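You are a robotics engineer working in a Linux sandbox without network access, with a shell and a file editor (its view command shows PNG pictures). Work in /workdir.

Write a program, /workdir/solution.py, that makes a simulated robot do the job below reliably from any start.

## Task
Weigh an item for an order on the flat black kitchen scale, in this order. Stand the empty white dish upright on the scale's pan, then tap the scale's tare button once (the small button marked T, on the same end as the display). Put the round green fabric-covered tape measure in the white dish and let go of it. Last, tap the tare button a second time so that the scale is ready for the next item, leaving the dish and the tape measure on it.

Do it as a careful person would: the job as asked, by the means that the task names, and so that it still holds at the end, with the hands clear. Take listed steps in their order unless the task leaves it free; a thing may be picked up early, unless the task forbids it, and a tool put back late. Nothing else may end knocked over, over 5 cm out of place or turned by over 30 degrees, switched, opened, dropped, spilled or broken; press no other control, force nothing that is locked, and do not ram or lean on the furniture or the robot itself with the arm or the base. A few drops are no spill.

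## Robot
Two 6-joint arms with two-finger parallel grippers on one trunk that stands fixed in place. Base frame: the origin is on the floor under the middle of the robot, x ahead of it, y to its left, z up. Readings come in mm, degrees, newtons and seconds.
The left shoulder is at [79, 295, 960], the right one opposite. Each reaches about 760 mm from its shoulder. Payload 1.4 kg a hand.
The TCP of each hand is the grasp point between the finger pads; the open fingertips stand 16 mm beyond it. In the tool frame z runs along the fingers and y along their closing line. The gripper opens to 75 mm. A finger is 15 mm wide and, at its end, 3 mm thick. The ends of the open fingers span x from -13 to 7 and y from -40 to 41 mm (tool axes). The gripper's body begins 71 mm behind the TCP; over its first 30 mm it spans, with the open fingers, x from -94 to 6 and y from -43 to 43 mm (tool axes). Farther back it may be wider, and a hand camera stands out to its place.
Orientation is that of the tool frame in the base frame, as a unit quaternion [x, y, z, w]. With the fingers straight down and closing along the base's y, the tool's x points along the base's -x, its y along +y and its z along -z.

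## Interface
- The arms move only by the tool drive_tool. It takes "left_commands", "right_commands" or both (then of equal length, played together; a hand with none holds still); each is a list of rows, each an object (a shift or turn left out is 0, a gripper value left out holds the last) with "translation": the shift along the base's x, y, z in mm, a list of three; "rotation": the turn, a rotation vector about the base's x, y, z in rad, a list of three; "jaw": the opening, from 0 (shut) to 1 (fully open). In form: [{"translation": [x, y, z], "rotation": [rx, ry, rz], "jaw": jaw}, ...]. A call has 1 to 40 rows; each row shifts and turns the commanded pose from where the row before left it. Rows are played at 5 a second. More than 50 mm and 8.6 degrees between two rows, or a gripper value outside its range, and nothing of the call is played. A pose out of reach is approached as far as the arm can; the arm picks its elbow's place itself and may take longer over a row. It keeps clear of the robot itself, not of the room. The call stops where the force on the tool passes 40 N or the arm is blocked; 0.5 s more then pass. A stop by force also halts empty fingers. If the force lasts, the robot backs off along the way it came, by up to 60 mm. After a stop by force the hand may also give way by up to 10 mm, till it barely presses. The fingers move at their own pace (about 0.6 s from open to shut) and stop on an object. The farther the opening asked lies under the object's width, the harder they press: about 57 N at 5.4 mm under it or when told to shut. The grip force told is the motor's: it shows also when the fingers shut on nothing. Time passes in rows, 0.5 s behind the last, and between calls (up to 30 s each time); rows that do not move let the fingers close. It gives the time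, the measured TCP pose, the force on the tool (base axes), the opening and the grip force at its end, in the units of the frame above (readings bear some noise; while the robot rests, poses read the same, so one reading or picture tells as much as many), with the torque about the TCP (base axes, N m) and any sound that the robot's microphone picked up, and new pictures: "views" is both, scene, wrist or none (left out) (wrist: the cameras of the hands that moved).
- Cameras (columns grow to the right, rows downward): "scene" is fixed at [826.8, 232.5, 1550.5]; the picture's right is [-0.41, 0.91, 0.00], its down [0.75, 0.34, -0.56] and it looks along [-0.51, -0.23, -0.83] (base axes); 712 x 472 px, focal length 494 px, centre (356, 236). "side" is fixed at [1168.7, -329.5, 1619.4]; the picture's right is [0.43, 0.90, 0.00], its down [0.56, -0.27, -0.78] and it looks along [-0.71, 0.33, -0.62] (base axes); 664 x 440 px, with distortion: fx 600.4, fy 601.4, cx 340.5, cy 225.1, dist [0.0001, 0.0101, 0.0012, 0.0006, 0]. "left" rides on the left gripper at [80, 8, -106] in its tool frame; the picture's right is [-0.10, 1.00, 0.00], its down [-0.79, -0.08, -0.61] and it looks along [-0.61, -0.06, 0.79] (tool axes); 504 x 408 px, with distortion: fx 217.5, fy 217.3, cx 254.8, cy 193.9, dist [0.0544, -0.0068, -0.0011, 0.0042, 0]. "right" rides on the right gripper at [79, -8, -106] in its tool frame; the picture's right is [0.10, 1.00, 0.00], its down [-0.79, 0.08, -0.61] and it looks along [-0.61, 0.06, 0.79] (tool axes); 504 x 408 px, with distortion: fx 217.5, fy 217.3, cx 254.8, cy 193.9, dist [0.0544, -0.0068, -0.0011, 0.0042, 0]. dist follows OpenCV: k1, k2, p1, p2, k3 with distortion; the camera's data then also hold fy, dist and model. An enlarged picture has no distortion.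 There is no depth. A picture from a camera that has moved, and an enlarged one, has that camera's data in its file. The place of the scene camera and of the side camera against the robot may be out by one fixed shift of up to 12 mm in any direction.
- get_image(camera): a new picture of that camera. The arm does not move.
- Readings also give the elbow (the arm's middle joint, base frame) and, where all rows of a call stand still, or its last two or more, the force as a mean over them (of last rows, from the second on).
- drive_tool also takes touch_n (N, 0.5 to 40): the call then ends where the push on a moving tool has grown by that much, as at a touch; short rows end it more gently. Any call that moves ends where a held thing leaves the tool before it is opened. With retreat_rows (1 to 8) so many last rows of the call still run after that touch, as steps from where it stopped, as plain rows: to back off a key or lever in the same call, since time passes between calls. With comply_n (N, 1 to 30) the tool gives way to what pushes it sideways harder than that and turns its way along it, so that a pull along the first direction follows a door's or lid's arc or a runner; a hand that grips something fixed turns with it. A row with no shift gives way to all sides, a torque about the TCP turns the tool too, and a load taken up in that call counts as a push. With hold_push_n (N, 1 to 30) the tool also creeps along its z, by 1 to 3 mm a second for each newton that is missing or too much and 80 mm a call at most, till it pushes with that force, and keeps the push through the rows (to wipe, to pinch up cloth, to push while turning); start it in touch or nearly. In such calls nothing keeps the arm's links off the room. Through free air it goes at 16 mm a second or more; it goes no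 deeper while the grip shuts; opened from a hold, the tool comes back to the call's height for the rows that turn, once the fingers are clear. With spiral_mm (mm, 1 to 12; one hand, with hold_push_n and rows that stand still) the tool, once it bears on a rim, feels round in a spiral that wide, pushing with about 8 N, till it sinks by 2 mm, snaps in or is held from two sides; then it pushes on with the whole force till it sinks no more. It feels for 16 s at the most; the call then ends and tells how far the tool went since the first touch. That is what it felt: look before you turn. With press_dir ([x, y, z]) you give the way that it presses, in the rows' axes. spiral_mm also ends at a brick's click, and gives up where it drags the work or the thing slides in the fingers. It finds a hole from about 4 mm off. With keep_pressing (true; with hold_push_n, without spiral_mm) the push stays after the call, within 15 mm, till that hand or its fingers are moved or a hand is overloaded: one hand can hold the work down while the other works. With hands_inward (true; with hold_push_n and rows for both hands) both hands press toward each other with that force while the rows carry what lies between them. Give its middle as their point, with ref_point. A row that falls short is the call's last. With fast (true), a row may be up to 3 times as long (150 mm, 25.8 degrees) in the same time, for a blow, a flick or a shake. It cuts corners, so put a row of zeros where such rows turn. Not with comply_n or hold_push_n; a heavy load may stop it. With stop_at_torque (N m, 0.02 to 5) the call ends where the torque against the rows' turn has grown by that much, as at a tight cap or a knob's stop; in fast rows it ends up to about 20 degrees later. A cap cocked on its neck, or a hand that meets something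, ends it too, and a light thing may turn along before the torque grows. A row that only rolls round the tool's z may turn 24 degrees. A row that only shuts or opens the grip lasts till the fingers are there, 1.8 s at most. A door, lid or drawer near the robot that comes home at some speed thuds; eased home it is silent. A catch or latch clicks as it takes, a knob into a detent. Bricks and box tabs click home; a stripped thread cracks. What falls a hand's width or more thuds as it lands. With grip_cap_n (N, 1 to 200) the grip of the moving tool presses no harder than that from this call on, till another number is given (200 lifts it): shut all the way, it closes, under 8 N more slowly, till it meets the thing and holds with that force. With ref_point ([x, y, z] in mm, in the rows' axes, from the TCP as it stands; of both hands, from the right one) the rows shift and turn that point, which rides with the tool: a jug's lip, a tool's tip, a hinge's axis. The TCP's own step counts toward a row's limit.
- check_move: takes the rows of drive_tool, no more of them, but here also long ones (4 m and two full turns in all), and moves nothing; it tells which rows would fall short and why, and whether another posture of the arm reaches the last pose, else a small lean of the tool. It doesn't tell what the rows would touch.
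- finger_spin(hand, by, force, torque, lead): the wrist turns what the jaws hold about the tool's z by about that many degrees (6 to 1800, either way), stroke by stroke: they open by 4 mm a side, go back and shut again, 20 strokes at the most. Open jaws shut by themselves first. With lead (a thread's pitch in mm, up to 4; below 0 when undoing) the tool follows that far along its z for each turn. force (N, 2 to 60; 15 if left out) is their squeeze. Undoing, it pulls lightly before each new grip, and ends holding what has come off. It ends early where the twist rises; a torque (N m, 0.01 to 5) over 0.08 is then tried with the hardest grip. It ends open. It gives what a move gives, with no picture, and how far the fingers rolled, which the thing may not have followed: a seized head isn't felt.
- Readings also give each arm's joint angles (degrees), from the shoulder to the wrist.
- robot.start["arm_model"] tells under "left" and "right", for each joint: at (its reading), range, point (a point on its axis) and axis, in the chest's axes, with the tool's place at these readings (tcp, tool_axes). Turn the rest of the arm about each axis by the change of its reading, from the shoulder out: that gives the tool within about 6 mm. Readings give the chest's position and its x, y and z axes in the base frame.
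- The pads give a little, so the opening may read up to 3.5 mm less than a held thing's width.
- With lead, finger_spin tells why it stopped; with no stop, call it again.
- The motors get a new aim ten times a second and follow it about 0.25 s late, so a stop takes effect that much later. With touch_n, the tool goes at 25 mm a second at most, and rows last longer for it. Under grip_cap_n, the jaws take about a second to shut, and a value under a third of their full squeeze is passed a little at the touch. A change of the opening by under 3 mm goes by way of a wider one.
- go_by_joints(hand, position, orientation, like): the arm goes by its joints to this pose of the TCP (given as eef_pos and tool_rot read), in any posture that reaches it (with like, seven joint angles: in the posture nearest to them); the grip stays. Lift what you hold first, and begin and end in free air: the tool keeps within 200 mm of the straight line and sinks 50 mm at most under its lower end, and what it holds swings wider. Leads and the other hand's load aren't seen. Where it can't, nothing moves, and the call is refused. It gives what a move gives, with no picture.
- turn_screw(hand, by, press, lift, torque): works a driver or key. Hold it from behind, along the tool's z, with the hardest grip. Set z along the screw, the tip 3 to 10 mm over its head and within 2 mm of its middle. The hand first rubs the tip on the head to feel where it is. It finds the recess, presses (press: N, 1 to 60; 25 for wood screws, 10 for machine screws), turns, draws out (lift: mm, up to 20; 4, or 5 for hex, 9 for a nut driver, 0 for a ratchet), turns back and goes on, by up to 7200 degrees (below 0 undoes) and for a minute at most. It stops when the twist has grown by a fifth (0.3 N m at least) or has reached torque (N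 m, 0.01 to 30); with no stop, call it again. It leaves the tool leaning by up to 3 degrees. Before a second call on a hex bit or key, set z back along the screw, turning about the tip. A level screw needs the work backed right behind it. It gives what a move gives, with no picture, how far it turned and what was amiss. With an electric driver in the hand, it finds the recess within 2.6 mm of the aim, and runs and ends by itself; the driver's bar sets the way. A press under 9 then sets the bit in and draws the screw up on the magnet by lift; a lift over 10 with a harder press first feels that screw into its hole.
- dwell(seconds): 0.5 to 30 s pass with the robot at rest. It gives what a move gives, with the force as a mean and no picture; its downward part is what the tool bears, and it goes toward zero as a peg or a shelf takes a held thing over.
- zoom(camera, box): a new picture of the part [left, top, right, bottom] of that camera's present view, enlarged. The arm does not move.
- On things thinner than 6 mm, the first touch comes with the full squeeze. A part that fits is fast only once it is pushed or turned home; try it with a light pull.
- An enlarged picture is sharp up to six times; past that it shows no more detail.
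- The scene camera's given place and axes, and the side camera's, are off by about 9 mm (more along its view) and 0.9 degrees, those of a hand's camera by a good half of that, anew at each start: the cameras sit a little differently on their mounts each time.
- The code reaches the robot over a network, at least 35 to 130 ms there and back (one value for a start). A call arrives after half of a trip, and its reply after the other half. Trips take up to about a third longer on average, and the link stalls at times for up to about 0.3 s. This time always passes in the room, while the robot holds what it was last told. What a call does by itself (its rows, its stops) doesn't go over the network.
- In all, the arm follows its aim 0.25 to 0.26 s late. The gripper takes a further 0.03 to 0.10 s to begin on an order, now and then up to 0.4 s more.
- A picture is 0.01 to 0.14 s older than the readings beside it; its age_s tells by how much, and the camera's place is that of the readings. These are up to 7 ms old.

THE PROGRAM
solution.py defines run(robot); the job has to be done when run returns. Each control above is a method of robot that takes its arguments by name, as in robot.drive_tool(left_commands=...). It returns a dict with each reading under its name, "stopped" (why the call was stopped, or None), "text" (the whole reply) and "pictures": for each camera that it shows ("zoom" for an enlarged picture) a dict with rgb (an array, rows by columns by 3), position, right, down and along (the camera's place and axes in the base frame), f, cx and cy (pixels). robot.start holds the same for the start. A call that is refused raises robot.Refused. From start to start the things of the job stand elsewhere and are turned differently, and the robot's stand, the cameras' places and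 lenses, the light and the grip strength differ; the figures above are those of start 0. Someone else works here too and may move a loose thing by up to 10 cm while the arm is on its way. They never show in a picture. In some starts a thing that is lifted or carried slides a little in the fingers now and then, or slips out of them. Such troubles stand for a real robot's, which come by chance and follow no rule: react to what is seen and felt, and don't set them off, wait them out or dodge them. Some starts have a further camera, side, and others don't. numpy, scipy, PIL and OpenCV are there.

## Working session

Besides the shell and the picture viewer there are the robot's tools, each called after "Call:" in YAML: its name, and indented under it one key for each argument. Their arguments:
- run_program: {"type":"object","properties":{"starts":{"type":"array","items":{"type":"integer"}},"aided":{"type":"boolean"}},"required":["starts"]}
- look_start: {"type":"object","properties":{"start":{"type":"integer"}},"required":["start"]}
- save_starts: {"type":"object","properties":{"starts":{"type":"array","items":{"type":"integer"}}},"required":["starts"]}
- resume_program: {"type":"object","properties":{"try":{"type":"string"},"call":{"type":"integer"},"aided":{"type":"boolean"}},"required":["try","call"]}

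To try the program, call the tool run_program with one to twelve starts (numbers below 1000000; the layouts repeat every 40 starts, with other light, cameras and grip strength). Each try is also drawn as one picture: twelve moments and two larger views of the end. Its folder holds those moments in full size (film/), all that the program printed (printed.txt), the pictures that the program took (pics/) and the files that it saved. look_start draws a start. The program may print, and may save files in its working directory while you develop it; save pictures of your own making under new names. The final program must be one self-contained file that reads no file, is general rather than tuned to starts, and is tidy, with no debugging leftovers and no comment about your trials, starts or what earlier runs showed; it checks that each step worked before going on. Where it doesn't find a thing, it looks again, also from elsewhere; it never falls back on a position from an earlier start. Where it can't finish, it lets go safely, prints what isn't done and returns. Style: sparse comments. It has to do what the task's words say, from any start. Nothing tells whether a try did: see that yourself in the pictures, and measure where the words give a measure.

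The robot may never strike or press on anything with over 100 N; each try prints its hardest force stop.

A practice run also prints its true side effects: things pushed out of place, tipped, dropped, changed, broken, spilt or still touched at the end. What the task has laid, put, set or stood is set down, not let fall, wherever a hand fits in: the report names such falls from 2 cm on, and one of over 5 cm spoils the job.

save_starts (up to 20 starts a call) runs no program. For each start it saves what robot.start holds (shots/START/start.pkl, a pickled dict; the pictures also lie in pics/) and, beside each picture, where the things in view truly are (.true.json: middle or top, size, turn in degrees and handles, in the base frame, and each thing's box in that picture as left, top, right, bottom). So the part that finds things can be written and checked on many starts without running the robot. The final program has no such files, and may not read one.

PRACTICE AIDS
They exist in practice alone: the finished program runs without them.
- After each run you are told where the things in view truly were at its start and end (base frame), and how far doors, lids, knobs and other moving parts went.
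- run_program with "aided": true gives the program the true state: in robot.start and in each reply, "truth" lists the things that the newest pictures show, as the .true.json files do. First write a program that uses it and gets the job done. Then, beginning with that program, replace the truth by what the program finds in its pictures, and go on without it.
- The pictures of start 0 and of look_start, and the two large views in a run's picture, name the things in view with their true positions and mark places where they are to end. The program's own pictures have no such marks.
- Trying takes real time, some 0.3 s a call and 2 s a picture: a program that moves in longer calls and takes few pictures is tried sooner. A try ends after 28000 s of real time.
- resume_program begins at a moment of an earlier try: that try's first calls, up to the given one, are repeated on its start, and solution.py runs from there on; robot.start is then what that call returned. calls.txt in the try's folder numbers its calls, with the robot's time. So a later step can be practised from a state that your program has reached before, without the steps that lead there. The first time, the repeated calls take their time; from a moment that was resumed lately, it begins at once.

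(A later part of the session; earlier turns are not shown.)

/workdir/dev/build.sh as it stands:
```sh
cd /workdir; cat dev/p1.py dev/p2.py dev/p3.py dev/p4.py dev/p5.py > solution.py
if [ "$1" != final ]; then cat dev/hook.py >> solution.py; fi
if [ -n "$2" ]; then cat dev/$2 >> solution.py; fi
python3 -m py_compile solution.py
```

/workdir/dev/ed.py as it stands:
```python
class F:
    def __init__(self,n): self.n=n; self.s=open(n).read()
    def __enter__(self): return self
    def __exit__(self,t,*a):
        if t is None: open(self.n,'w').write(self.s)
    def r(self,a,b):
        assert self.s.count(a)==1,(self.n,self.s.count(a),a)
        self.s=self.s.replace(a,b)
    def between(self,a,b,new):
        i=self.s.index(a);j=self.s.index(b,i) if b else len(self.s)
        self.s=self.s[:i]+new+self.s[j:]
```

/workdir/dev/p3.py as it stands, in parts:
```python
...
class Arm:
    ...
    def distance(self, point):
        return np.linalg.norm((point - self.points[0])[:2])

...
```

View /workdir/runs/015_start54/film.png

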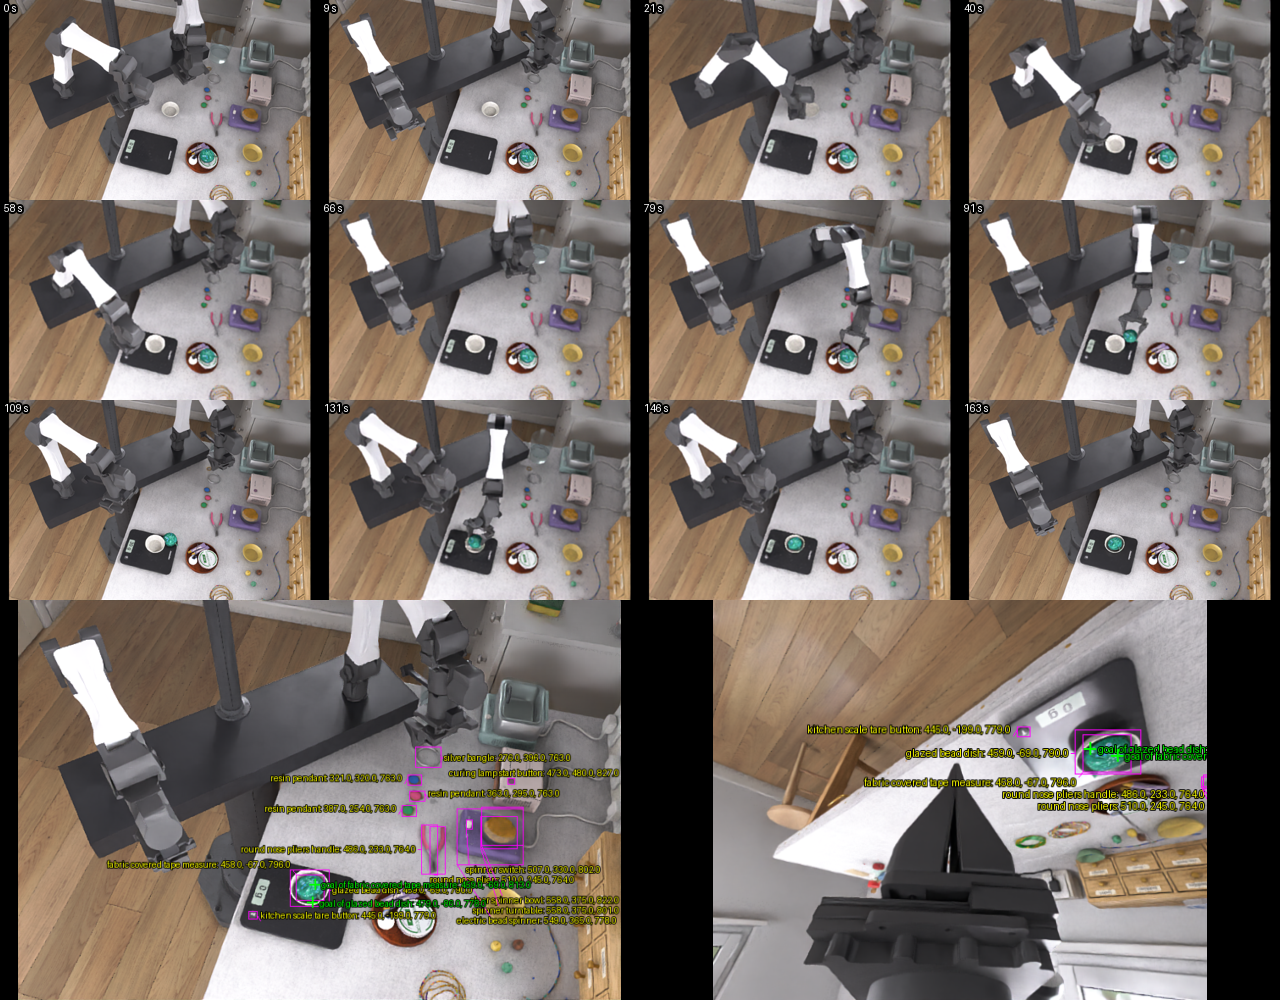

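```bash
cd /workdir/dev; python3 - <<'E'
from ed import F
with F('p5.py') as f:
    f.between("                wedge = np.interp(abs((votes","                if room > -7:",
"""                tab = abs((votes.argmax() - way[0] + 180) % 360 - 180)
                wedge = np.interp(tab, (108, 120, 138, 150), (0, 15, 15, 0))
                cost = wedge - min(room, 12) + abs(turn) / 15 + abs(lean - 48) / 10 + arm.distance(poses[2].p) / 50
""")
E
sh build.sh; awk 'length>115' p*.py
```

```text
(no output)
```

Call:
run_program:
  starts: [56,57,58,80,81,82,83,84,85,86,87,88]

```text
start 56: the program ran to its end; ended at 148 s after 141 calls; force stops 0; side effects: none; picture: runs/016_start56/film.png
truly, at the start (base frame, mm): glazed bead dish middle [393.0, 185.0, 772.0], turned 41.0 degrees; kitchen scale pan top [479.0, -15.0, 778.0], turned -45.0 degrees; kitchen scale tare button middle [445.0, -128.0, 779.0], slid to -0.0 (shut 0.0, open 2.0); fabric covered tape measure middle [614.0, 167.0, 790.0], turned -105.0 degrees; resin pendant middle [387.0, 324.0, 763.0], turned -15.0 degrees; kitchen scale middle [467.0, -28.0, 769.0], turned -45.0 degrees; resin pendant middle [363.0, 366.0, 763.0], turned -40.0 degrees; resin pendant middle [321.0, 390.0, 763.0], turned -65.0 degrees; round nose pliers handle middle [486.0, 304.0, 764.0], turned to -0.0 degrees (shut 0.0, open 13.0); long beading needle middle [591.0, 117.0, 826.0], turned -108.0 degrees; long beading needle middle [592.0, 118.0, 826.0], turned -108.0 degrees; long beading needle middle [593.0, 117.0, 827.0], turned -107.0 degrees; long beading needle middle [596.0, 118.0, 827.0], turned -108.0 degrees; small glue tube middle [559.0, 157.0, 771.0], turned -4.0 degrees; glue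 tube cap middle [557.0, 120.0, 770.0], turned -4.0 degrees; round nose pliers middle [510.0, 316.0, 764.0], turned -37.0 degrees
truly, at the end (base frame, mm): glazed bead dish middle [480.0, -20.0, 790.0], turned 42.0 degrees; kitchen scale pan top [479.0, -15.0, 778.0], turned -45.0 degrees; kitchen scale tare button middle [445.0, -128.0, 779.0], slid to -0.0 (shut 0.0, open 2.0); fabric covered tape measure middle [479.0, -20.0, 796.0], turned -144.0 degrees; resin pendant middle [387.0, 324.0, 763.0], turned -15.0 degrees; resin pendant middle [363.0, 366.0, 763.0], turned -40.0 degrees; resin pendant middle [321.0, 390.0, 763.0], turned -65.0 degrees; round nose pliers handle middle [486.0, 304.0, 764.0], turned to -0.0 degrees (shut 0.0, open 13.0); spinner switch middle [507.0, 400.0, 802.0], turned to -20.0 degrees (shut -20.0, open 20.0); round nose pliers middle [510.0, 316.0, 764.0], turned -37.0 degrees; silver bangle middle [276.0, 467.0, 763.0], turned -45.0 degrees; clear spinner bowl middle [558.0, 446.0, 822.0], turned -45.0 degrees; brass ring middle [208.0, 484.0, 762.0], turned -45.0 degrees; spinner turntable middle [558.0, 446.0, 801.0], turned to 0.0 degrees (shut 0.0, open 360.0); electric bead spinner middle [549.0, 436.0, 778.0], turned -45.0 degrees; curing lamp start button middle [473.0, 551.0, 827.0], slid to -0.0 (shut 0.0, open 2.0)
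truly, parts that move: kitchen scale tare button slides from 0 (shut) to 2 (open) mm: -0 at the start, -0 to -0 on the way, -0 at the end; round nose pliers handle turns from 0 (shut) to 13 (open) degrees: -0 at the start, -0 to -0 on the way, -0 at the end; spinner switch turns from -20 (shut) to 20 (open) degrees: -20 at the start, -20 to -20 on the way, -20 at the end; spinner turntable turns from 0 (shut) to 360 (open) degrees: 0 at the start, 0 to 0 on the way, 0 at the end; curing lamp start button slides from 0 (shut) to 2 (open) mm: -0 at the start, -0 to -0 on the way, -0 at the end; tool drawer slides from 0 (shut) to 320 (open) mm: 0 at the start, 0 to 0 on the way, 0 at the end; tape measure rewind button slides from 0 (shut) to 1 (open) mm: -0 at the start, -0 to -0 on the way, -0 at the end; tape measure pull tab slides from 0 (shut) to 1500 (open) mm: 0 at the start, 0 to 0.1 on the way, 0 at the end

start 57: the program ran to its end; ended at 127 s after 141 calls; force stops 0; side effects: none; picture: runs/016_start57/film.png
truly, at the start (base frame, mm): glazed bead dish middle [267.0, 63.0, 772.0], turned 55.0 degrees; kitchen scale pan top [515.0, -51.0, 778.0], turned -45.0 degrees; kitchen scale tare button middle [480.0, -163.0, 779.0], slid to -0.0 (shut 0.0, open 2.0); fabric covered tape measure middle [649.0, 132.0, 790.0], turned -105.0 degrees; resin pendant middle [422.0, 289.0, 763.0], turned -15.0 degrees; kitchen scale middle [502.0, -63.0, 769.0], turned -45.0 degrees; resin pendant middle [398.0, 331.0, 763.0], turned -40.0 degrees; resin pendant middle [356.0, 355.0, 763.0], turned -65.0 degrees; round nose pliers handle middle [521.0, 268.0, 764.0], turned to -0.0 degrees (shut 0.0, open 13.0); tool drawer middle [331.0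, 218.0, 641.0], slid to 0.0 (shut 0.0, open 320.0); round nose pliers middle [545.0, 280.0, 764.0], turned -37.0 degrees; silver bangle middle [311.0, 431.0, 763.0], turned -45.0 degrees; small glue tube middle [594.0, 122.0, 771.0], turned -4.0 degrees; glue tube cap middle [592.0, 84.0, 770.0], turned -4.0 degrees; spinner switch middle [543.0, 365.0, 802.0], turned to -20.0 degrees (shut -20.0, open 20.0); small glue tube middle [610.0, 130.0, 769.0], turned -3.0 degrees
truly, at the end (base frame, mm): glazed bead dish middle [515.0, -53.0, 790.0], turned 24.0 degrees; kitchen scale pan top [515.0, -51.0, 778.0], turned -45.0 degrees; kitchen scale tare button middle [480.0, -163.0, 779.0], slid to -0.0 (shut 0.0, open 2.0); fabric covered tape measure middle [514.0, -52.0, 796.0], turned -141.0 degrees; resin pendant middle [356.0, 355.0, 763.0], turned -65.0 degrees; resin pendant middle [398.0, 331.0, 763.0], turned -40.0 degrees; resin pendant middle [422.0, 289.0, 763.0], turned -15.0 degrees; silver bangle middle [311.0, 431.0, 763.0], turned -45.0 degrees; brass ring middle [244.0, 449.0, 762.0], turned -45.0 degrees; spinner switch middle [543.0, 365.0, 802.0], turned to -20.0 degrees (shut -20.0, open 20.0); round nose pliers handle middle [521.0, 268.0, 764.0], turned to -0.0 degrees (shut 0.0, open 13.0); round nose pliers middle [545.0, 280.0, 764.0], turned -37.0 degrees; curing lamp start button middle [508.0, 516.0, 827.0], slid to -0.0 (shut 0.0, open 2.0); measuring jug middle [191.0, 552.0, 832.0], turned 140.0 degrees; clear spinner bowl middle [594.0, 410.0, 822.0], turned -45.0 degrees; spinner turntable middle [594.0, 410.0, 801.0], turned to 0.0 degrees (shut 0.0, open 360.0)
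truly, parts that move: kitchen scale tare button slides from 0 (shut) to 2 (open) mm: -0 at the start, -0 to -0 on the way, -0 at the end; round nose pliers handle turns from 0 (shut) to 13 (open) degrees: -0 at the start, -0 to -0 on the way, -0 at the end; tool drawer slides from 0 (shut) to 320 (open) mm: 0 at the start, 0 to 0 on the way, 0 at the end; spinner switch turns from -20 (shut) to 20 (open) degrees: -20 at the start, -20 to -20 on the way, -20 at the end; curing lamp start button slides from 0 (shut) to 2 (open) mm: -0 at the start, -0 to -0 on the way, -0 at the end; spinner turntable turns from 0 (shut) to 360 (open) degrees: 0 at the start, 0 to 0 on the way, 0 at the end; tape measure rewind button slides from 0 (shut) to 1 (open) mm: -0 at the start, -0 to -0 on the way, -0 at the end; tape measure pull tab slides from 0 (shut) to 1500 (open) mm: 0 at the start, 0 to 0.2 on the way, -0 at the end

start 58: the program ran to its end; ended at 159 s after 158 calls; force stops 0; side effects: none; picture: runs/016_start58/film.png
truly, at the start (base frame, mm): glazed bead dish middle [409.0, 222.0, 772.0], turned -45.0 degrees; kitchen scale pan top [550.0, -16.0, 778.0], turned -45.0 degrees; kitchen scale tare button middle [515.0, -128.0, 779.0], slid to -0.0 (shut 0.0, open 2.0); fabric covered tape measure middle [685.0, 167.0, 790.0], turned -105.0 degrees; kitchen scale middle [537.0, -28.0, 769.0], turned -45.0 degrees; resin pendant middle [458.0, 324.0, 763.0], turned -15.0 degrees; resin pendant middle [433.0, 366.0, 763.0], turned -40.0 degrees; resin pendant middle [392.0, 390.0, 763.0], turned -65.0 degrees; tool drawer middle [367.0, 254.0, 641.0], slid to 0.0 (shut 0.0, open 320.0); round nose pliers handle middle [557.0,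 303.0, 764.0], turned to -0.0 degrees (shut 0.0, open 13.0); silver bangle middle [346.0, 467.0, 763.0], turned -45.0 degrees; brass ring middle [279.0, 484.0, 762.0], turned -45.0 degrees; round nose pliers middle [581.0, 316.0, 764.0], turned -37.0 degrees; small glue tube middle [630.0, 157.0, 771.0], turned -4.0 degrees; glue tube cap middle [627.0, 120.0, 770.0], turned -4.0 degrees; long beading needle middle [664.0, 117.0, 827.0], turned -107.0 degrees
truly, at the end (base frame, mm): glazed bead dish middle [551.0, -17.0, 790.0], turned -43.0 degrees; kitchen scale pan top [550.0, -16.0, 778.0], turned -45.0 degrees; kitchen scale tare button middle [515.0, -128.0, 779.0], slid to -0.0 (shut 0.0, open 2.0); fabric covered tape measure middle [550.0, -16.0, 796.0], turned -138.0 degrees; resin pendant middle [392.0, 390.0, 763.0], turned -65.0 degrees; resin pendant middle [433.0, 366.0, 763.0], turned -40.0 degrees; resin pendant middle [458.0, 324.0, 763.0], turned -15.0 degrees; silver bangle middle [346.0, 467.0, 763.0], turned -45.0 degrees; brass ring middle [279.0, 484.0, 762.0], turned -45.0 degrees; round nose pliers handle middle [557.0, 303.0, 764.0], turned to -0.0 degrees (shut 0.0, open 13.0); spinner switch middle [578.0, 400.0, 802.0], turned to -20.0 degrees (shut -20.0, open 20.0); round nose pliers middle [581.0, 316.0, 764.0], turned -37.0 degrees; measuring jug middle [226.0, 587.0, 832.0], turned 140.0 degrees; tool drawer middle [367.0, 254.0, 641.0], slid to 0.0 (shut 0.0, open 320.0); curing lamp start button middle [544.0, 551.0, 827.0], slid to -0.0 (shut 0.0, open 2.0); clear spinner bowl middle [629.0, 445.0, 822.0], turned -45.0 degrees
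truly, parts that move: kitchen scale tare button slides from 0 (shut) to 2 (open) mm: -0 at the start, -0 to -0 on the way, -0 at the end; tool drawer slides from 0 (shut) to 320 (open) mm: 0 at the start, 0 to 0 on the way, 0 at the end; round nose pliers handle turns from 0 (shut) to 13 (open) degrees: -0 at the start, -0 to -0 on the way, -0 at the end; spinner switch turns from -20 (shut) to 20 (open) degrees: -20 at the start, -20 to -20 on the way, -20 at the end; curing lamp start button slides from 0 (shut) to 2 (open) mm: -0 at the start, -0 to -0 on the way, -0 at the end; tape measure rewind button slides from 0 (shut) to 1 (open) mm: -0 at the start, -0 to -0 on the way, -0 at the end; tape measure pull tab slides from 0 (shut) to 1500 (open) mm: 0 at the start, 0 to 0 on the way, 0 at the end

start 80: the program ran to its end; ended at 153 s after 148 calls; force stops 0; side effects: none; picture: runs/016_start80/film.png
truly, at the start (base frame, mm): glazed bead dish middle [348.0, 175.0, 772.0], turned 33.0 degrees; kitchen scale pan top [479.0, -16.0, 778.0], turned -45.0 degrees; kitchen scale tare button middle [445.0, -128.0, 779.0], slid to -0.0 (shut 0.0, open 2.0); fabric covered tape measure middle [614.0, 167.0, 790.0], turned -105.0 degrees; resin pendant middle [387.0, 324.0, 763.0], turned -15.0 degrees; resin pendant middle [363.0, 366.0, 763.0], turned -40.0 degrees; round nose pliers handle middle [486.0, 303.0, 764.0], turned to -0.0 degrees (shut 0.0, open 13.0); resin pendant middle [321.0, 390.0, 763.0], turned -65.0 degrees; kitchen scale middle [467.0, -28.0, 769.0], turned -45.0 degrees; round nose pliers middle [510.0, 316.0, 764.0], turned -37.0 degrees; small glue tube middle [559.0, 157.0, 771.0], turned -4.0 degrees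; long beading needle middle [591.0, 117.0, 826.0], turned -108.0 degrees; long beading needle middle [592.0, 117.0, 826.0], turned -108.0 degrees; long beading needle middle [593.0, 117.0, 827.0], turned -107.0 degrees; long beading needle middle [596.0, 118.0, 827.0], turned -108.0 degrees; glue tube cap middle [557.0, 120.0, 770.0], turned -4.0 degrees
truly, at the end (base frame, mm): glazed bead dish middle [480.0, -17.0, 790.0], turned -14.0 degrees; kitchen scale pan top [479.0, -16.0, 778.0], turned -45.0 degrees; kitchen scale tare button middle [445.0, -128.0, 779.0], slid to -0.0 (shut 0.0, open 2.0); fabric covered tape measure middle [480.0, -17.0, 796.0], turned -139.0 degrees; resin pendant middle [387.0, 324.0, 763.0], turned -15.0 degrees; resin pendant middle [363.0, 366.0, 763.0], turned -40.0 degrees; resin pendant middle [321.0, 390.0, 763.0], turned -65.0 degrees; round nose pliers handle middle [486.0, 303.0, 764.0], turned to -0.0 degrees (shut 0.0, open 13.0); spinner switch middle [508.0, 400.0, 802.0], turned to -20.0 degrees (shut -20.0, open 20.0); round nose pliers middle [510.0, 316.0, 764.0], turned -37.0 degrees; silver bangle middle [276.0, 467.0, 763.0], turned -45.0 degrees; clear spinner bowl middle [559.0, 445.0, 822.0], turned -45.0 degrees; spinner turntable middle [559.0, 445.0, 801.0], turned to 0.0 degrees (shut 0.0, open 360.0); brass ring middle [209.0, 484.0, 762.0], turned -45.0 degrees; electric bead spinner middle [549.0, 436.0, 778.0], turned -45.0 degrees; curing lamp start button middle [473.0, 551.0, 827.0], slid to -0.0 (shut 0.0, open 2.0)
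truly, parts that move: kitchen scale tare button slides from 0 (shut) to 2 (open) mm: -0 at the start, -0 to -0 on the way, -0 at the end; round nose pliers handle turns from 0 (shut) to 13 (open) degrees: -0 at the start, -0 to -0 on the way, -0 at the end; spinner switch turns from -20 (shut) to 20 (open) degrees: -20 at the start, -20 to -20 on the way, -20 at the end; spinner turntable turns from 0 (shut) to 360 (open) degrees: 0 at the start, 0 to 0 on the way, 0 at the end; curing lamp start button slides from 0 (shut) to 2 (open) mm: -0 at the start, -0 to -0 on the way, -0 at the end; tool drawer slides from 0 (shut) to 320 (open) mm: 0 at the start, 0 to 0 on the way, 0 at the end; tape measure rewind button slides from 0 (shut) to 1 (open) mm: -0 at the start, -0 to -0 on the way, -0 at the end; tape measure pull tab slides from 0 (shut) to 1500 (open) mm: 0 at the start, 0 to 0.3 on the way, 0.3 at the end

start 81: the program ran to its end; ended at 136 s after 151 calls; force stops 0; side effects: none; picture: runs/016_start81/film.png
truly, at the start (base frame, mm): glazed bead dish middle [276.0, 85.0, 772.0], turned 99.0 degrees; kitchen scale pan top [444.0, -51.0, 778.0], turned -45.0 degrees; kitchen scale tare button middle [409.0, -163.0, 779.0], slid to -0.0 (shut 0.0, open 2.0); fabric covered tape measure middle [579.0, 132.0, 790.0], turned -105.0 degrees; resin pendant middle [351.0, 289.0, 763.0], turned -15.0 degrees; round nose pliers handle middle [450.0, 268.0, 764.0], turned to -0.0 degrees (shut 0.0, open 13.0); resin pendant middle [327.0, 331.0, 763.0], turned -40.0 degrees; kitchen scale middle [431.0, -63.0, 769.0], turned -45.0 degrees; round nose pliers middle [475.0, 280.0, 764.0], turned -37.0 degrees; resin pendant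 middle [286.0, 355.0, 763.0], turned -65.0 degrees; spinner switch middle [472.0, 365.0, 802.0], turned to -20.0 degrees (shut -20.0, open 20.0); small glue tube middle [524.0, 122.0, 771.0], turned -4.0 degrees; long beading needle middle [556.0, 82.0, 826.0], turned -108.0 degrees; long beading needle middle [558.0, 82.0, 827.0], turned -107.0 degrees; long beading needle middle [561.0, 83.0, 827.0], turned -108.0 degrees; small glue tube middle [539.0, 130.0, 769.0], turned -3.0 degrees
truly, at the end (base frame, mm): glazed bead dish middle [446.0, -51.0, 790.0], turned 83.0 degrees; kitchen scale pan top [444.0, -51.0, 778.0], turned -45.0 degrees; kitchen scale tare button middle [409.0, -163.0, 779.0], slid to -0.0 (shut 0.0, open 2.0); fabric covered tape measure middle [446.0, -52.0, 796.0], turned -137.0 degrees; resin pendant middle [351.0, 289.0, 763.0], turned -15.0 degrees; resin pendant middle [327.0, 331.0, 763.0], turned -40.0 degrees; spinner switch middle [472.0, 365.0, 802.0], turned to -20.0 degrees (shut -20.0, open 20.0); resin pendant middle [286.0, 355.0, 763.0], turned -65.0 degrees; round nose pliers handle middle [450.0, 268.0, 764.0], turned to -0.0 degrees (shut 0.0, open 13.0); round nose pliers middle [475.0, 280.0, 764.0], turned -37.0 degrees; clear spinner bowl middle [523.0, 410.0, 822.0], turned -45.0 degrees; silver bangle middle [240.0, 431.0, 763.0], turned -45.0 degrees; spinner turntable middle [523.0, 410.0, 801.0], turned to 0.0 degrees (shut 0.0, open 360.0); curing lamp start button middle [437.0, 516.0, 827.0], slid to -0.0 (shut 0.0, open 2.0); electric bead spinner middle [514.0, 401.0, 778.0], turned -45.0 degrees; tape measure rewind button middle [443.0, -53.0, 808.0], slid to -0.0 (shut 0.0, open 1.0)
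truly, parts that move: kitchen scale tare button slides from 0 (shut) to 2 (open) mm: -0 at the start, -0 to -0 on the way, -0 at the end; round nose pliers handle turns from 0 (shut) to 13 (open) degrees: -0 at the start, -0 to -0 on the way, -0 at the end; spinner switch turns from -20 (shut) to 20 (open) degrees: -20 at the start, -20 to -20 on the way, -20 at the end; spinner turntable turns from 0 (shut) to 360 (open) degrees: 0 at the start, 0 to 0 on the way, 0 at the end; curing lamp start button slides from 0 (shut) to 2 (open) mm: -0 at the start, -0 to -0 on the way, -0 at the end; tool drawer slides from 0 (shut) to 320 (open) mm: 0 at the start, 0 to 0 on the way, 0 at the end; tape measure rewind button slides from 0 (shut) to 1 (open) mm: -0 at the start, -0 to -0 on the way, -0 at the end; tape measure pull tab slides from 0 (shut) to 1500 (open) mm: 0 at the start, 0 to 0.3 on the way, 0.3 at the end

start 82: the program ran to its end; ended at 129 s after 135 calls; force stops 0; side effects: none; picture: runs/016_start82/film.png
truly, at the start (base frame, mm): glazed bead dish middle [334.0, 58.0, 772.0], turned 156.0 degrees; kitchen scale pan top [515.0, -51.0, 778.0], turned -45.0 degrees; kitchen scale tare button middle [480.0, -163.0, 779.0], slid to -0.0 (shut 0.0, open 2.0); fabric covered tape measure middle [649.0, 132.0, 790.0], turned -105.0 degrees; kitchen scale middle [502.0, -64.0, 769.0], turned -45.0 degrees; resin pendant middle [422.0, 289.0, 763.0], turned -15.0 degrees; resin pendant middle [398.0, 331.0, 763.0], turned -40.0 degrees; resin pendant middle [357.0, 355.0, 763.0], turned -65.0 degrees; round nose pliers handle middle [521.0, 268.0, 764.0], turned to -0.0 degrees (shut 0.0, open 13.0); tool drawer middle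 [331.0, 218.0, 641.0], slid to 0.0 (shut 0.0, open 320.0); round nose pliers middle [546.0, 280.0, 764.0], turned -37.0 degrees; silver bangle middle [311.0, 431.0, 763.0], turned -45.0 degrees; small glue tube middle [594.0, 122.0, 771.0], turned -4.0 degrees; glue tube cap middle [592.0, 84.0, 770.0], turned -4.0 degrees; long beading needle middle [628.0, 82.0, 826.0], turned -108.0 degrees; long beading needle middle [629.0, 82.0, 827.0], turned -107.0 degrees
truly, at the end (base frame, mm): glazed bead dish middle [516.0, -50.0, 790.0], turned 157.0 degrees; kitchen scale pan top [515.0, -51.0, 778.0], turned -45.0 degrees; kitchen scale tare button middle [480.0, -163.0, 779.0], slid to -0.0 (shut 0.0, open 2.0); fabric covered tape measure middle [516.0, -50.0, 796.0], turned -140.0 degrees; resin pendant middle [357.0, 355.0, 763.0], turned -65.0 degrees; resin pendant middle [398.0, 331.0, 763.0], turned -40.0 degrees; resin pendant middle [422.0, 289.0, 763.0], turned -15.0 degrees; silver bangle middle [311.0, 431.0, 763.0], turned -45.0 degrees; spinner switch middle [543.0, 365.0, 802.0], turned to -20.0 degrees (shut -20.0, open 20.0); round nose pliers handle middle [521.0, 268.0, 764.0], turned to -0.0 degrees (shut 0.0, open 13.0); brass ring middle [244.0, 449.0, 762.0], turned -45.0 degrees; round nose pliers middle [546.0, 280.0, 764.0], turned -37.0 degrees; curing lamp start button middle [508.0, 515.0, 827.0], slid to -0.0 (shut 0.0, open 2.0); clear spinner bowl middle [594.0, 410.0, 822.0], turned -45.0 degrees; measuring jug middle [191.0, 552.0, 832.0], turned 140.0 degrees; spinner turntable middle [594.0, 410.0, 801.0], turned to 0.0 degrees (shut 0.0, open 360.0)
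truly, parts that move: kitchen scale tare button slides from 0 (shut) to 2 (open) mm: -0 at the start, -0 to -0 on the way, -0 at the end; round nose pliers handle turns from 0 (shut) to 13 (open) degrees: -0 at the start, -0 to -0 on the way, -0 at the end; tool drawer slides from 0 (shut) to 320 (open) mm: 0 at the start, 0 to 0 on the way, 0 at the end; spinner switch turns from -20 (shut) to 20 (open) degrees: -20 at the start, -20 to -20 on the way, -20 at the end; curing lamp start button slides from 0 (shut) to 2 (open) mm: -0 at the start, -0 to -0 on the way, -0 at the end; spinner turntable turns from 0 (shut) to 360 (open) degrees: 0 at the start, 0 to 0 on the way, 0 at the end; tape measure rewind button slides from 0 (shut) to 1 (open) mm: -0 at the start, -0 to -0 on the way, -0 at the end; tape measure pull tab slides from 0 (shut) to 1500 (open) mm: 0 at the start, 0 to 0.5 on the way, 0.5 at the end

start 83: the program ran to its end; ended at 132 s after 145 calls; force stops 0; side effects: none; picture: runs/016_start83/film.png
truly, at the start (base frame, mm): glazed bead dish middle [274.0, 92.0, 772.0], turned -93.0 degrees; kitchen scale pan top [515.0, -51.0, 778.0], turned -45.0 degrees; kitchen scale tare button middle [480.0, -163.0, 779.0], slid to -0.0 (shut 0.0, open 2.0); fabric covered tape measure middle [649.0, 132.0, 790.0], turned -105.0 degrees; kitchen scale middle [502.0, -63.0, 769.0], turned -45.0 degrees; resin pendant middle [422.0, 289.0, 763.0], turned -15.0 degrees; resin pendant middle [398.0, 331.0, 763.0], turned -40.0 degrees; resin pendant middle [356.0, 355.0, 763.0], turned -65.0 degrees; round nose pliers handle middle [521.0, 268.0, 764.0], turned to -0.0 degrees (shut 0.0, open 13.0); tool drawer middle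 [331.0, 218.0, 641.0], slid to 0.0 (shut 0.0, open 320.0); round nose pliers middle [545.0, 280.0, 764.0], turned -37.0 degrees; small glue tube middle [594.0, 122.0, 771.0], turned -4.0 degrees; long beading needle middle [627.0, 82.0, 826.0], turned -108.0 degrees; long beading needle middle [628.0, 82.0, 826.0], turned -108.0 degrees; glue tube cap middle [592.0, 84.0, 770.0], turned -4.0 degrees; long beading needle middle [629.0, 82.0, 827.0], turned -107.0 degrees
truly, at the end (base frame, mm): glazed bead dish middle [517.0, -49.0, 790.0], turned -140.0 degrees; kitchen scale pan top [515.0, -51.0, 778.0], turned -45.0 degrees; kitchen scale tare button middle [480.0, -163.0, 779.0], slid to -0.0 (shut 0.0, open 2.0); fabric covered tape measure middle [517.0, -49.0, 796.0], turned -141.0 degrees; resin pendant middle [356.0, 355.0, 763.0], turned -65.0 degrees; resin pendant middle [398.0, 331.0, 763.0], turned -40.0 degrees; resin pendant middle [422.0, 289.0, 763.0], turned -15.0 degrees; silver bangle middle [311.0, 431.0, 763.0], turned -45.0 degrees; spinner switch middle [543.0, 365.0, 802.0], turned to -20.0 degrees (shut -20.0, open 20.0); brass ring middle [244.0, 449.0, 762.0], turned -45.0 degrees; round nose pliers handle middle [521.0, 268.0, 764.0], turned to -0.0 degrees (shut 0.0, open 13.0); round nose pliers middle [545.0, 280.0, 764.0], turned -37.0 degrees; curing lamp start button middle [508.0, 516.0, 827.0], slid to -0.0 (shut 0.0, open 2.0); clear spinner bowl middle [594.0, 410.0, 822.0], turned -45.0 degrees; measuring jug middle [191.0, 552.0, 832.0], turned 140.0 degrees; spinner turntable middle [594.0, 410.0, 801.0], turned to 0.0 degrees (shut 0.0, open 360.0)
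truly, parts that move: kitchen scale tare button slides from 0 (shut) to 2 (open) mm: -0 at the start, -0 to -0 on the way, -0 at the end; round nose pliers handle turns from 0 (shut) to 13 (open) degrees: -0 at the start, -0 to -0 on the way, -0 at the end; tool drawer slides from 0 (shut) to 320 (open) mm: 0 at the start, 0 to 0 on the way, 0 at the end; spinner switch turns from -20 (shut) to 20 (open) degrees: -20 at the start, -20 to -20 on the way, -20 at the end; curing lamp start button slides from 0 (shut) to 2 (open) mm: -0 at the start, -0 to -0 on the way, -0 at the end; spinner turntable turns from 0 (shut) to 360 (open) degrees: 0 at the start, 0 to 0 on the way, 0 at the end; tape measure rewind button slides from 0 (shut) to 1 (open) mm: -0 at the start, -0 to -0 on the way, -0 at the end; tape measure pull tab slides from 0 (shut) to 1500 (open) mm: 0 at the start, 0 to 0.4 on the way, 0.4 at the end

start 84: the program ran to its end; ended at 139 s after 136 calls; force stops 0; side effects: none; picture: runs/016_start84/film.png
truly, at the start (base frame, mm): glazed bead dish middle [230.0, 72.0, 772.0], turned -38.0 degrees; kitchen scale pan top [515.0, -51.0, 778.0], turned -45.0 degrees; kitchen scale tare button middle [480.0, -163.0, 779.0], slid to -0.0 (shut 0.0, open 2.0); fabric covered tape measure middle [649.0, 132.0, 790.0], turned -105.0 degrees; kitchen scale middle [502.0, -63.0, 769.0], turned -45.0 degrees; resin pendant middle [422.0, 289.0, 763.0], turned -15.0 degrees; resin pendant middle [398.0, 331.0, 763.0], turned -40.0 degrees; resin pendant middle [356.0, 355.0, 763.0], turned -65.0 degrees; glue tube cap middle [592.0, 84.0, 770.0], turned -4.0 degrees; tool drawer middle [331.0, 218.0, 641.0], slid to 0.0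 (shut 0.0, open 320.0); round nose pliers handle middle [521.0, 268.0, 764.0], turned to -0.0 degrees (shut 0.0, open 13.0); glue tube cap middle [608.0, 92.0, 770.0], turned -3.0 degrees; small flowered vase middle [634.0, 72.0, 789.0], turned -105.0 degrees; small glue tube middle [594.0, 122.0, 771.0], turned -4.0 degrees; silver bangle middle [311.0, 431.0, 763.0], turned -45.0 degrees; round nose pliers middle [545.0, 280.0, 764.0], turned -37.0 degrees
truly, at the end (base frame, mm): glazed bead dish middle [518.0, -49.0, 790.0], turned -89.0 degrees; kitchen scale pan top [515.0, -51.0, 778.0], turned -45.0 degrees; kitchen scale tare button middle [480.0, -163.0, 779.0], slid to -0.0 (shut 0.0, open 2.0); fabric covered tape measure middle [518.0, -50.0, 796.0], turned -142.0 degrees; resin pendant middle [356.0, 355.0, 763.0], turned -65.0 degrees; resin pendant middle [398.0, 331.0, 763.0], turned -40.0 degrees; resin pendant middle [422.0, 289.0, 763.0], turned -15.0 degrees; silver bangle middle [311.0, 431.0, 763.0], turned -45.0 degrees; brass ring middle [244.0, 449.0, 762.0], turned -45.0 degrees; spinner switch middle [543.0, 365.0, 802.0], turned to -20.0 degrees (shut -20.0, open 20.0); round nose pliers handle middle [521.0, 268.0, 764.0], turned to -0.0 degrees (shut 0.0, open 13.0); round nose pliers middle [545.0, 280.0, 764.0], turned -37.0 degrees; curing lamp start button middle [508.0, 516.0, 827.0], slid to -0.0 (shut 0.0, open 2.0); measuring jug middle [191.0, 552.0, 832.0], turned 140.0 degrees; clear spinner bowl middle [594.0, 410.0, 822.0], turned -45.0 degrees; spinner turntable middle [594.0, 410.0, 801.0], turned to 0.0 degrees (shut 0.0, open 360.0)
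truly, parts that move: kitchen scale tare button slides from 0 (shut) to 2 (open) mm: -0 at the start, -0 to -0 on the way, -0 at the end; tool drawer slides from 0 (shut) to 320 (open) mm: 0 at the start, 0 to 0 on the way, 0 at the end; round nose pliers handle turns from 0 (shut) to 13 (open) degrees: -0 at the start, -0 to -0 on the way, -0 at the end; spinner switch turns from -20 (shut) to 20 (open) degrees: -20 at the start, -20 to -20 on the way, -20 at the end; curing lamp start button slides from 0 (shut) to 2 (open) mm: -0 at the start, -0 to -0 on the way, -0 at the end; spinner turntable turns from 0 (shut) to 360 (open) degrees: 0 at the start, 0 to 0 on the way, 0 at the end; tape measure rewind button slides from 0 (shut) to 1 (open) mm: -0 at the start, -0 to -0 on the way, -0 at the end; tape measure pull tab slides from 0 (shut) to 1500 (open) mm: 0 at the start, 0 to 0.1 on the way, 0.1 at the end

start 85: the program ran to its end; ended at 129 s after 140 calls; force stops 0; side effects: none; picture: runs/016_start85/film.png
truly, at the start (base frame, mm): glazed bead dish middle [368.0, 79.0, 772.0], turned -97.0 degrees; kitchen scale pan top [479.0, -86.0, 778.0], turned -45.0 degrees; kitchen scale tare button middle [445.0, -199.0, 779.0], slid to -0.0 (shut 0.0, open 2.0); fabric covered tape measure middle [614.0, 97.0, 790.0], turned -105.0 degrees; resin pendant middle [387.0, 254.0, 763.0], turned -15.0 degrees; kitchen scale middle [467.0, -99.0, 769.0], turned -45.0 degrees; resin pendant middle [363.0, 295.0, 763.0], turned -40.0 degrees; resin pendant middle [321.0, 320.0, 763.0], turned -65.0 degrees; round nose pliers handle middle [486.0, 233.0, 764.0], turned to -0.0 degrees (shut 0.0, open 13.0); round nose pliers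 middle [510.0, 245.0, 764.0], turned -37.0 degrees; small glue tube middle [559.0, 87.0, 771.0], turned -4.0 degrees; spinner switch middle [507.0, 330.0, 802.0], turned to -20.0 degrees (shut -20.0, open 20.0); long beading needle middle [592.0, 47.0, 826.0], turned -108.0 degrees; glue tube cap middle [557.0, 49.0, 770.0], turned -4.0 degrees; long beading needle middle [593.0, 47.0, 827.0], turned -107.0 degrees; tool drawer middle [296.0, 183.0, 641.0], slid to 0.0 (shut 0.0, open 320.0)
truly, at the end (base frame, mm): glazed bead dish middle [478.0, -86.0, 790.0], turned -101.0 degrees; kitchen scale pan top [479.0, -86.0, 778.0], turned -45.0 degrees; kitchen scale tare button middle [445.0, -199.0, 779.0], slid to -0.0 (shut 0.0, open 2.0); fabric covered tape measure middle [479.0, -86.0, 796.0], turned -137.0 degrees; resin pendant middle [363.0, 295.0, 763.0], turned -40.0 degrees; resin pendant middle [321.0, 320.0, 763.0], turned -65.0 degrees; resin pendant middle [387.0, 254.0, 763.0], turned -15.0 degrees; silver bangle middle [276.0, 396.0, 763.0], turned -45.0 degrees; spinner switch middle [507.0, 330.0, 802.0], turned to -20.0 degrees (shut -20.0, open 20.0); round nose pliers handle middle [486.0, 233.0, 764.0], turned to -0.0 degrees (shut 0.0, open 13.0); curing lamp start button middle [473.0, 480.0, 827.0], slid to -0.0 (shut 0.0, open 2.0); round nose pliers middle [510.0, 245.0, 764.0], turned -37.0 degrees; brass ring middle [208.0, 414.0, 762.0], turned -45.0 degrees; clear spinner bowl middle [558.0, 375.0, 822.0], turned -45.0 degrees; spinner turntable middle [558.0, 375.0, 801.0], turned to 0.0 degrees (shut 0.0, open 360.0); tape measure rewind button middle [476.0, -88.0, 808.0], slid to -0.0 (shut 0.0, open 1.0)
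truly, parts that move: kitchen scale tare button slides from 0 (shut) to 2 (open) mm: -0 at the start, -0 to -0 on the way, -0 at the end; round nose pliers handle turns from 0 (shut) to 13 (open) degrees: -0 at the start, -0 to -0 on the way, -0 at the end; spinner switch turns from -20 (shut) to 20 (open) degrees: -20 at the start, -20 to -20 on the way, -20 at the end; tool drawer slides from 0 (shut) to 320 (open) mm: 0 at the start, 0 to 0 on the way, 0 at the end; curing lamp start button slides from 0 (shut) to 2 (open) mm: -0 at the start, -0 to -0 on the way, -0 at the end; spinner turntable turns from 0 (shut) to 360 (open) degrees: 0 at the start, 0 to 0 on the way, 0 at the end; tape measure rewind button slides from 0 (shut) to 1 (open) mm: -0 at the start, -0 to -0 on the way, -0 at the end; tape measure pull tab slides from 0 (shut) to 1500 (open) mm: 0 at the start, 0 to 0 on the way, 0 at the end

start 86: the program ran to its end; ended at 121 s after 135 calls; force stops 0; side effects: none; picture: runs/016_start86/film.png
truly, at the start (base frame, mm): glazed bead dish middle [296.0, 196.0, 772.0], turned -110.0 degrees; kitchen scale pan top [515.0, 20.0, 778.0], turned -45.0 degrees; kitchen scale tare button middle [480.0, -92.0, 779.0], slid to -0.0 (shut 0.0, open 2.0); fabric covered tape measure middle [649.0, 203.0, 790.0], turned -105.0 degrees; resin pendant middle [422.0, 360.0, 763.0], turned -15.0 degrees; resin pendant middle [398.0, 402.0, 763.0], turned -40.0 degrees; resin pendant middle [356.0, 426.0, 763.0], turned -65.0 degrees; kitchen scale middle [502.0, 7.0, 769.0], turned -45.0 degrees; round nose pliers handle middle [521.0, 339.0, 764.0], turned to -0.0 degrees (shut 0.0, open 13.0); silver bangle middle [311.0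, 502.0, 763.0], turned -45.0 degrees; round nose pliers middle [545.0, 351.0, 764.0], turned -37.0 degrees; tool drawer middle [331.0, 289.0, 641.0], slid to 0.0 (shut 0.0, open 320.0); brass ring middle [244.0, 520.0, 762.0], turned -45.0 degrees; spinner switch middle [543.0, 436.0, 802.0], turned to -20.0 degrees (shut -20.0, open 20.0); small glue tube middle [594.0, 193.0, 771.0], turned -4.0 degrees; glue tube cap middle [592.0, 155.0, 770.0], turned -4.0 degrees
truly, at the end (base frame, mm): glazed bead dish middle [515.0, 21.0, 790.0], turned -139.0 degrees; kitchen scale pan top [515.0, 20.0, 778.0], turned -45.0 degrees; kitchen scale tare button middle [480.0, -92.0, 779.0], slid to -0.0 (shut 0.0, open 2.0); fabric covered tape measure middle [516.0, 19.0, 796.0], turned -140.0 degrees; resin pendant middle [422.0, 360.0, 763.0], turned -15.0 degrees; resin pendant middle [398.0, 402.0, 763.0], turned -40.0 degrees; resin pendant middle [356.0, 426.0, 763.0], turned -65.0 degrees; round nose pliers handle middle [521.0, 339.0, 764.0], turned to -0.0 degrees (shut 0.0, open 13.0); round nose pliers middle [545.0, 351.0, 764.0], turned -37.0 degrees; spinner switch middle [543.0, 436.0, 802.0], turned to -20.0 degrees (shut -20.0, open 20.0); silver bangle middle [311.0, 502.0, 763.0], turned -45.0 degrees; brass ring middle [244.0, 520.0, 762.0], turned -45.0 degrees; tool drawer middle [331.0, 289.0, 641.0], slid to 0.0 (shut 0.0, open 320.0); small glue tube middle [594.0, 193.0, 771.0], turned -4.0 degrees; clear spinner bowl middle [594.0, 481.0, 822.0], turned -45.0 degrees; long beading needle middle [627.0, 153.0, 826.0], turned -108.0 degrees
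truly, parts that move: kitchen scale tare button slides from 0 (shut) to 2 (open) mm: -0 at the start, -0 to -0 on the way, -0 at the end; round nose pliers handle turns from 0 (shut) to 13 (open) degrees: -0 at the start, -0 to -0 on the way, -0 at the end; tool drawer slides from 0 (shut) to 320 (open) mm: 0 at the start, 0 to 0 on the way, 0 at the end; spinner switch turns from -20 (shut) to 20 (open) degrees: -20 at the start, -20 to -20 on the way, -20 at the end; tape measure rewind button slides from 0 (shut) to 1 (open) mm: -0 at the start, -0 to -0 on the way, -0 at the end; tape measure pull tab slides from 0 (shut) to 1500 (open) mm: 0 at the start, 0 to 0 on the way, 0 at the end

start 87: the program ran to its end; ended at 121 s after 130 calls; force stops 0; side effects: none; picture: runs/016_start87/film.png
truly, at the start (base frame, mm): glazed bead dish middle [339.0, 95.0, 772.0], turned -11.0 degrees; kitchen scale pan top [550.0, -16.0, 778.0], turned -45.0 degrees; kitchen scale tare button middle [515.0, -128.0, 779.0], slid to -0.0 (shut 0.0, open 2.0); fabric covered tape measure middle [685.0, 167.0, 790.0], turned -105.0 degrees; resin pendant middle [458.0, 324.0, 763.0], turned -15.0 degrees; resin pendant middle [433.0, 366.0, 763.0], turned -40.0 degrees; resin pendant middle [392.0, 390.0, 763.0], turned -65.0 degrees; kitchen scale middle [537.0, -28.0, 769.0], turned -45.0 degrees; round nose pliers handle middle [557.0, 303.0, 764.0], turned to -0.0 degrees (shut 0.0, open 13.0); silver bangle middle [346.0, 467.0, 763.0], turned -45.0 degrees; tool drawer middle [367.0, 254.0, 641.0], slid to 0.0 (shut 0.0, open 320.0); round nose pliers middle [581.0, 316.0, 764.0], turned -37.0 degrees; brass ring middle [279.0, 484.0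, 762.0], turned -45.0 degrees; spinner switch middle [578.0, 400.0, 802.0], turned to -20.0 degrees (shut -20.0, open 20.0); small glue tube middle [630.0, 157.0, 771.0], turned -4.0 degrees; glue tube cap middle [627.0, 120.0, 770.0], turned -4.0 degrees
truly, at the end (base frame, mm): glazed bead dish middle [550.0, -17.0, 790.0], turned -10.0 degrees; kitchen scale pan top [550.0, -16.0, 778.0], turned -45.0 degrees; kitchen scale tare button middle [515.0, -128.0, 779.0], slid to -0.0 (shut 0.0, open 2.0); fabric covered tape measure middle [549.0, -16.0, 796.0], turned -141.0 degrees; resin pendant middle [392.0, 390.0, 763.0], turned -65.0 degrees; resin pendant middle [433.0, 366.0, 763.0], turned -40.0 degrees; resin pendant middle [458.0, 324.0, 763.0], turned -15.0 degrees; silver bangle middle [346.0, 467.0, 763.0], turned -45.0 degrees; brass ring middle [279.0, 484.0, 762.0], turned -45.0 degrees; round nose pliers handle middle [557.0, 303.0, 764.0], turned to -0.0 degrees (shut 0.0, open 13.0); spinner switch middle [578.0, 400.0, 802.0], turned to -20.0 degrees (shut -20.0, open 20.0); round nose pliers middle [581.0, 316.0, 764.0], turned -37.0 degrees; tool drawer middle [367.0, 254.0, 641.0], slid to 0.0 (shut 0.0, open 320.0); measuring jug middle [226.0, 587.0, 832.0], turned 140.0 degrees; curing lamp start button middle [544.0, 551.0, 827.0], slid to -0.0 (shut 0.0, open 2.0); clear spinner bowl middle [629.0, 445.0, 822.0], turned -45.0 degrees
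truly, parts that move: kitchen scale tare button slides from 0 (shut) to 2 (open) mm: -0 at the start, -0 to -0 on the way, -0 at the end; round nose pliers handle turns from 0 (shut) to 13 (open) degrees: -0 at the start, -0 to -0 on the way, -0 at the end; tool drawer slides from 0 (shut) to 320 (open) mm: 0 at the start, 0 to 0 on the way, 0 at the end; spinner switch turns from -20 (shut) to 20 (open) degrees: -20 at the start, -20 to -20 on the way, -20 at the end; curing lamp start button slides from 0 (shut) to 2 (open) mm: -0 at the start, -0 to -0 on the way, -0 at the end; tape measure rewind button slides from 0 (shut) to 1 (open) mm: -0 at the start, -0 to -0 on the way, -0 at the end; tape measure pull tab slides from 0 (shut) to 1500 (open) mm: 0 at the start, 0 to 0 on the way, 0 at the end

start 88: the program ran to its end; ended at 124 s after 139 calls; force stops 0; side effects: none; picture: runs/016_start88/film.png
truly, at the start (base frame, mm): glazed bead dish middle [271.0, 66.0, 772.0], turned -28.0 degrees; kitchen scale pan top [515.0, -51.0, 778.0], turned -45.0 degrees; kitchen scale tare button middle [480.0, -163.0, 779.0], slid to -0.0 (shut 0.0, open 2.0); fabric covered tape measure middle [649.0, 132.0, 790.0], turned -105.0 degrees; kitchen scale middle [502.0, -64.0, 769.0], turned -45.0 degrees; resin pendant middle [422.0, 289.0, 763.0], turned -15.0 degrees; resin pendant middle [398.0, 331.0, 763.0], turned -40.0 degrees; resin pendant middle [357.0, 355.0, 763.0], turned -65.0 degrees; tool drawer middle [331.0, 218.0, 641.0], slid to 0.0 (shut 0.0, open 320.0); round nose pliers handle middle [521.0, 268.0, 764.0], turned to -0.0 degrees (shut 0.0, open 13.0); glue tube cap middle [592.0, 84.0, 770.0], turned -4.0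 degrees; long beading needle middle [628.0, 82.0, 826.0], turned -108.0 degrees; long beading needle middle [629.0, 82.0, 827.0], turned -107.0 degrees; long beading needle middle [631.0, 83.0, 827.0], turned -108.0 degrees; silver bangle middle [311.0, 431.0, 763.0], turned -45.0 degrees; small glue tube middle [594.0, 122.0, 771.0], turned -4.0 degrees
truly, at the end (base frame, mm): glazed bead dish middle [512.0, -54.0, 790.0], turned -76.0 degrees; kitchen scale pan top [515.0, -51.0, 778.0], turned -45.0 degrees; kitchen scale tare button middle [480.0, -163.0, 779.0], slid to -0.0 (shut 0.0, open 2.0); fabric covered tape measure middle [512.0, -54.0, 796.0], turned -145.0 degrees; resin pendant middle [357.0, 355.0, 763.0], turned -65.0 degrees; resin pendant middle [398.0, 331.0, 763.0], turned -40.0 degrees; resin pendant middle [422.0, 289.0, 763.0], turned -15.0 degrees; silver bangle middle [311.0, 431.0, 763.0], turned -45.0 degrees; spinner switch middle [543.0, 365.0, 802.0], turned to -20.0 degrees (shut -20.0, open 20.0); round nose pliers handle middle [521.0, 268.0, 764.0], turned to -0.0 degrees (shut 0.0, open 13.0); brass ring middle [244.0, 449.0, 762.0], turned -45.0 degrees; round nose pliers middle [546.0, 280.0, 764.0], turned -37.0 degrees; curing lamp start button middle [508.0, 515.0, 827.0], slid to -0.0 (shut 0.0, open 2.0); clear spinner bowl middle [594.0, 410.0, 822.0], turned -45.0 degrees; measuring jug middle [191.0, 552.0, 832.0], turned 140.0 degrees; spinner turntable middle [594.0, 410.0, 801.0], turned to 0.0 degrees (shut 0.0, open 360.0)
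truly, parts that move: kitchen scale tare button slides from 0 (shut) to 2 (open) mm: -0 at the start, -0 to -0 on the way, -0 at the end; tool drawer slides from 0 (shut) to 320 (open) mm: 0 at the start, 0 to 0 on the way, 0 at the end; round nose pliers handle turns from 0 (shut) to 13 (open) degrees: -0 at the start, -0 to -0 on the way, -0 at the end; spinner switch turns from -20 (shut) to 20 (open) degrees: -20 at the start, -20 to -20 on the way, -20 at the end; curing lamp start button slides from 0 (shut) to 2 (open) mm: -0 at the start, -0 to -0 on the way, -0 at the end; spinner turntable turns from 0 (shut) to 360 (open) degrees: 0 at the start, 0 to 0 on the way, 0 at the end; tape measure rewind button slides from 0 (shut) to 1 (open) mm: -0 at the start, -0 to -0 on the way, -0 at the end; tape measure pull tab slides from 0 (shut) to 1500 (open) mm: 0 at the start, 0 to 0.1 on the way, 0.1 at the end
```

```bash
cd /workdir/dev; python3 brief.py '016*' q
```

```text
016_start56 |take_dish |put_dish |tare D41 click D29 |take_tape (l c5.8 -53/54) (l c5.5 -53/54) |put_tape |tare D41 click D29 **#54 Done.
016_start57 |take_dish |put_dish |tare D41 click D29 |take_tape (l c6.5 -52/54) #34 left tape .79 x31; (l c6.7 -55/54) |put_tape |tare D42 click D29 **#55 Done.
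016_start58 |take_dish |put_dish |tare #22 right scale .96 x61; #23 right scale .92 x31; **#23 hand does not get to scale |tare D40 click D29 |take_tape #37 left tape .55 x9; (l c7.3 -55/54) (l c7.3 -55/54) |put_tape |tare D41 click D30 **#63 Done.
016_start80 |take_dish #9 left dish .11 x9; #10 left dish .12 x9; **#10 dish is not where it was |take_dish |put_dish |tare D40 click D30 |take_tape (l c5.7 -55/54) (l c5.6 -52/54) |put_tape |tare D41 click D29 **#61 Done.
016_start81 |take_dish #9 right dish .06 x1; #10 right dish .82 x59; **#10 dish is not where it was |take_dish |put_dish |tare D40 click D30 |take_tape #39 left tape .57 x4; (l c3.7 -55/54) (l c3.8 -55/54) |put_tape |tare D42 click D30 **#61 Done.
016_start82 |take_dish #7 right scale .48 x4; |put_dish |tare D41 click D30 |take_tape (l c5.3 -55/54) (l c5.2 -55/54) |put_tape |tare D42 click D30 **#53 Done.
016_start83 |take_dish #8 right scale .48 x3; |put_dish |tare D40 click D30 |take_tape (l c5.7 -55/54) (l c5.6 -55/54) |put_tape #44 left dish .59 x0; |tare D42 click D29 **#55 Done.
016_start84 |take_dish #8 right scale .56 x2; |put_dish |tare D40 click D30 |take_tape (l c5.5 -55/54) (l c5.9 -55/54) |put_tape |tare D42 click D30 **#54 Done.
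016_start85 |take_dish #7 right scale .53 x3; |put_dish |tare D41 click D29 |take_tape (l c4.8 -53/54) (l c6.7 -56/54) |put_tape |tare D41 click D29 **#56 Done.
016_start86 |take_dish |put_dish |tare D41 click D30 |take_tape (l c5.5 -54/54) (l c5.1 -54/54) |put_tape |tare D42 click D30 **#51 Done.
016_start87 |take_dish #8 right scale .17 x0; |put_dish |tare D41 click D29 |take_tape (l c5.9 -54/54) (l c6.6 -54/54) |put_tape |tare D41 click D29 **#54 Done.
016_start88 |take_dish #8 right scale .59 x7; |put_dish |tare D40 click D30 |take_tape (l c5.8 -54/54) (l c5.6 -54/54) |put_tape |tare D42 click D30 **#54 Done.
```

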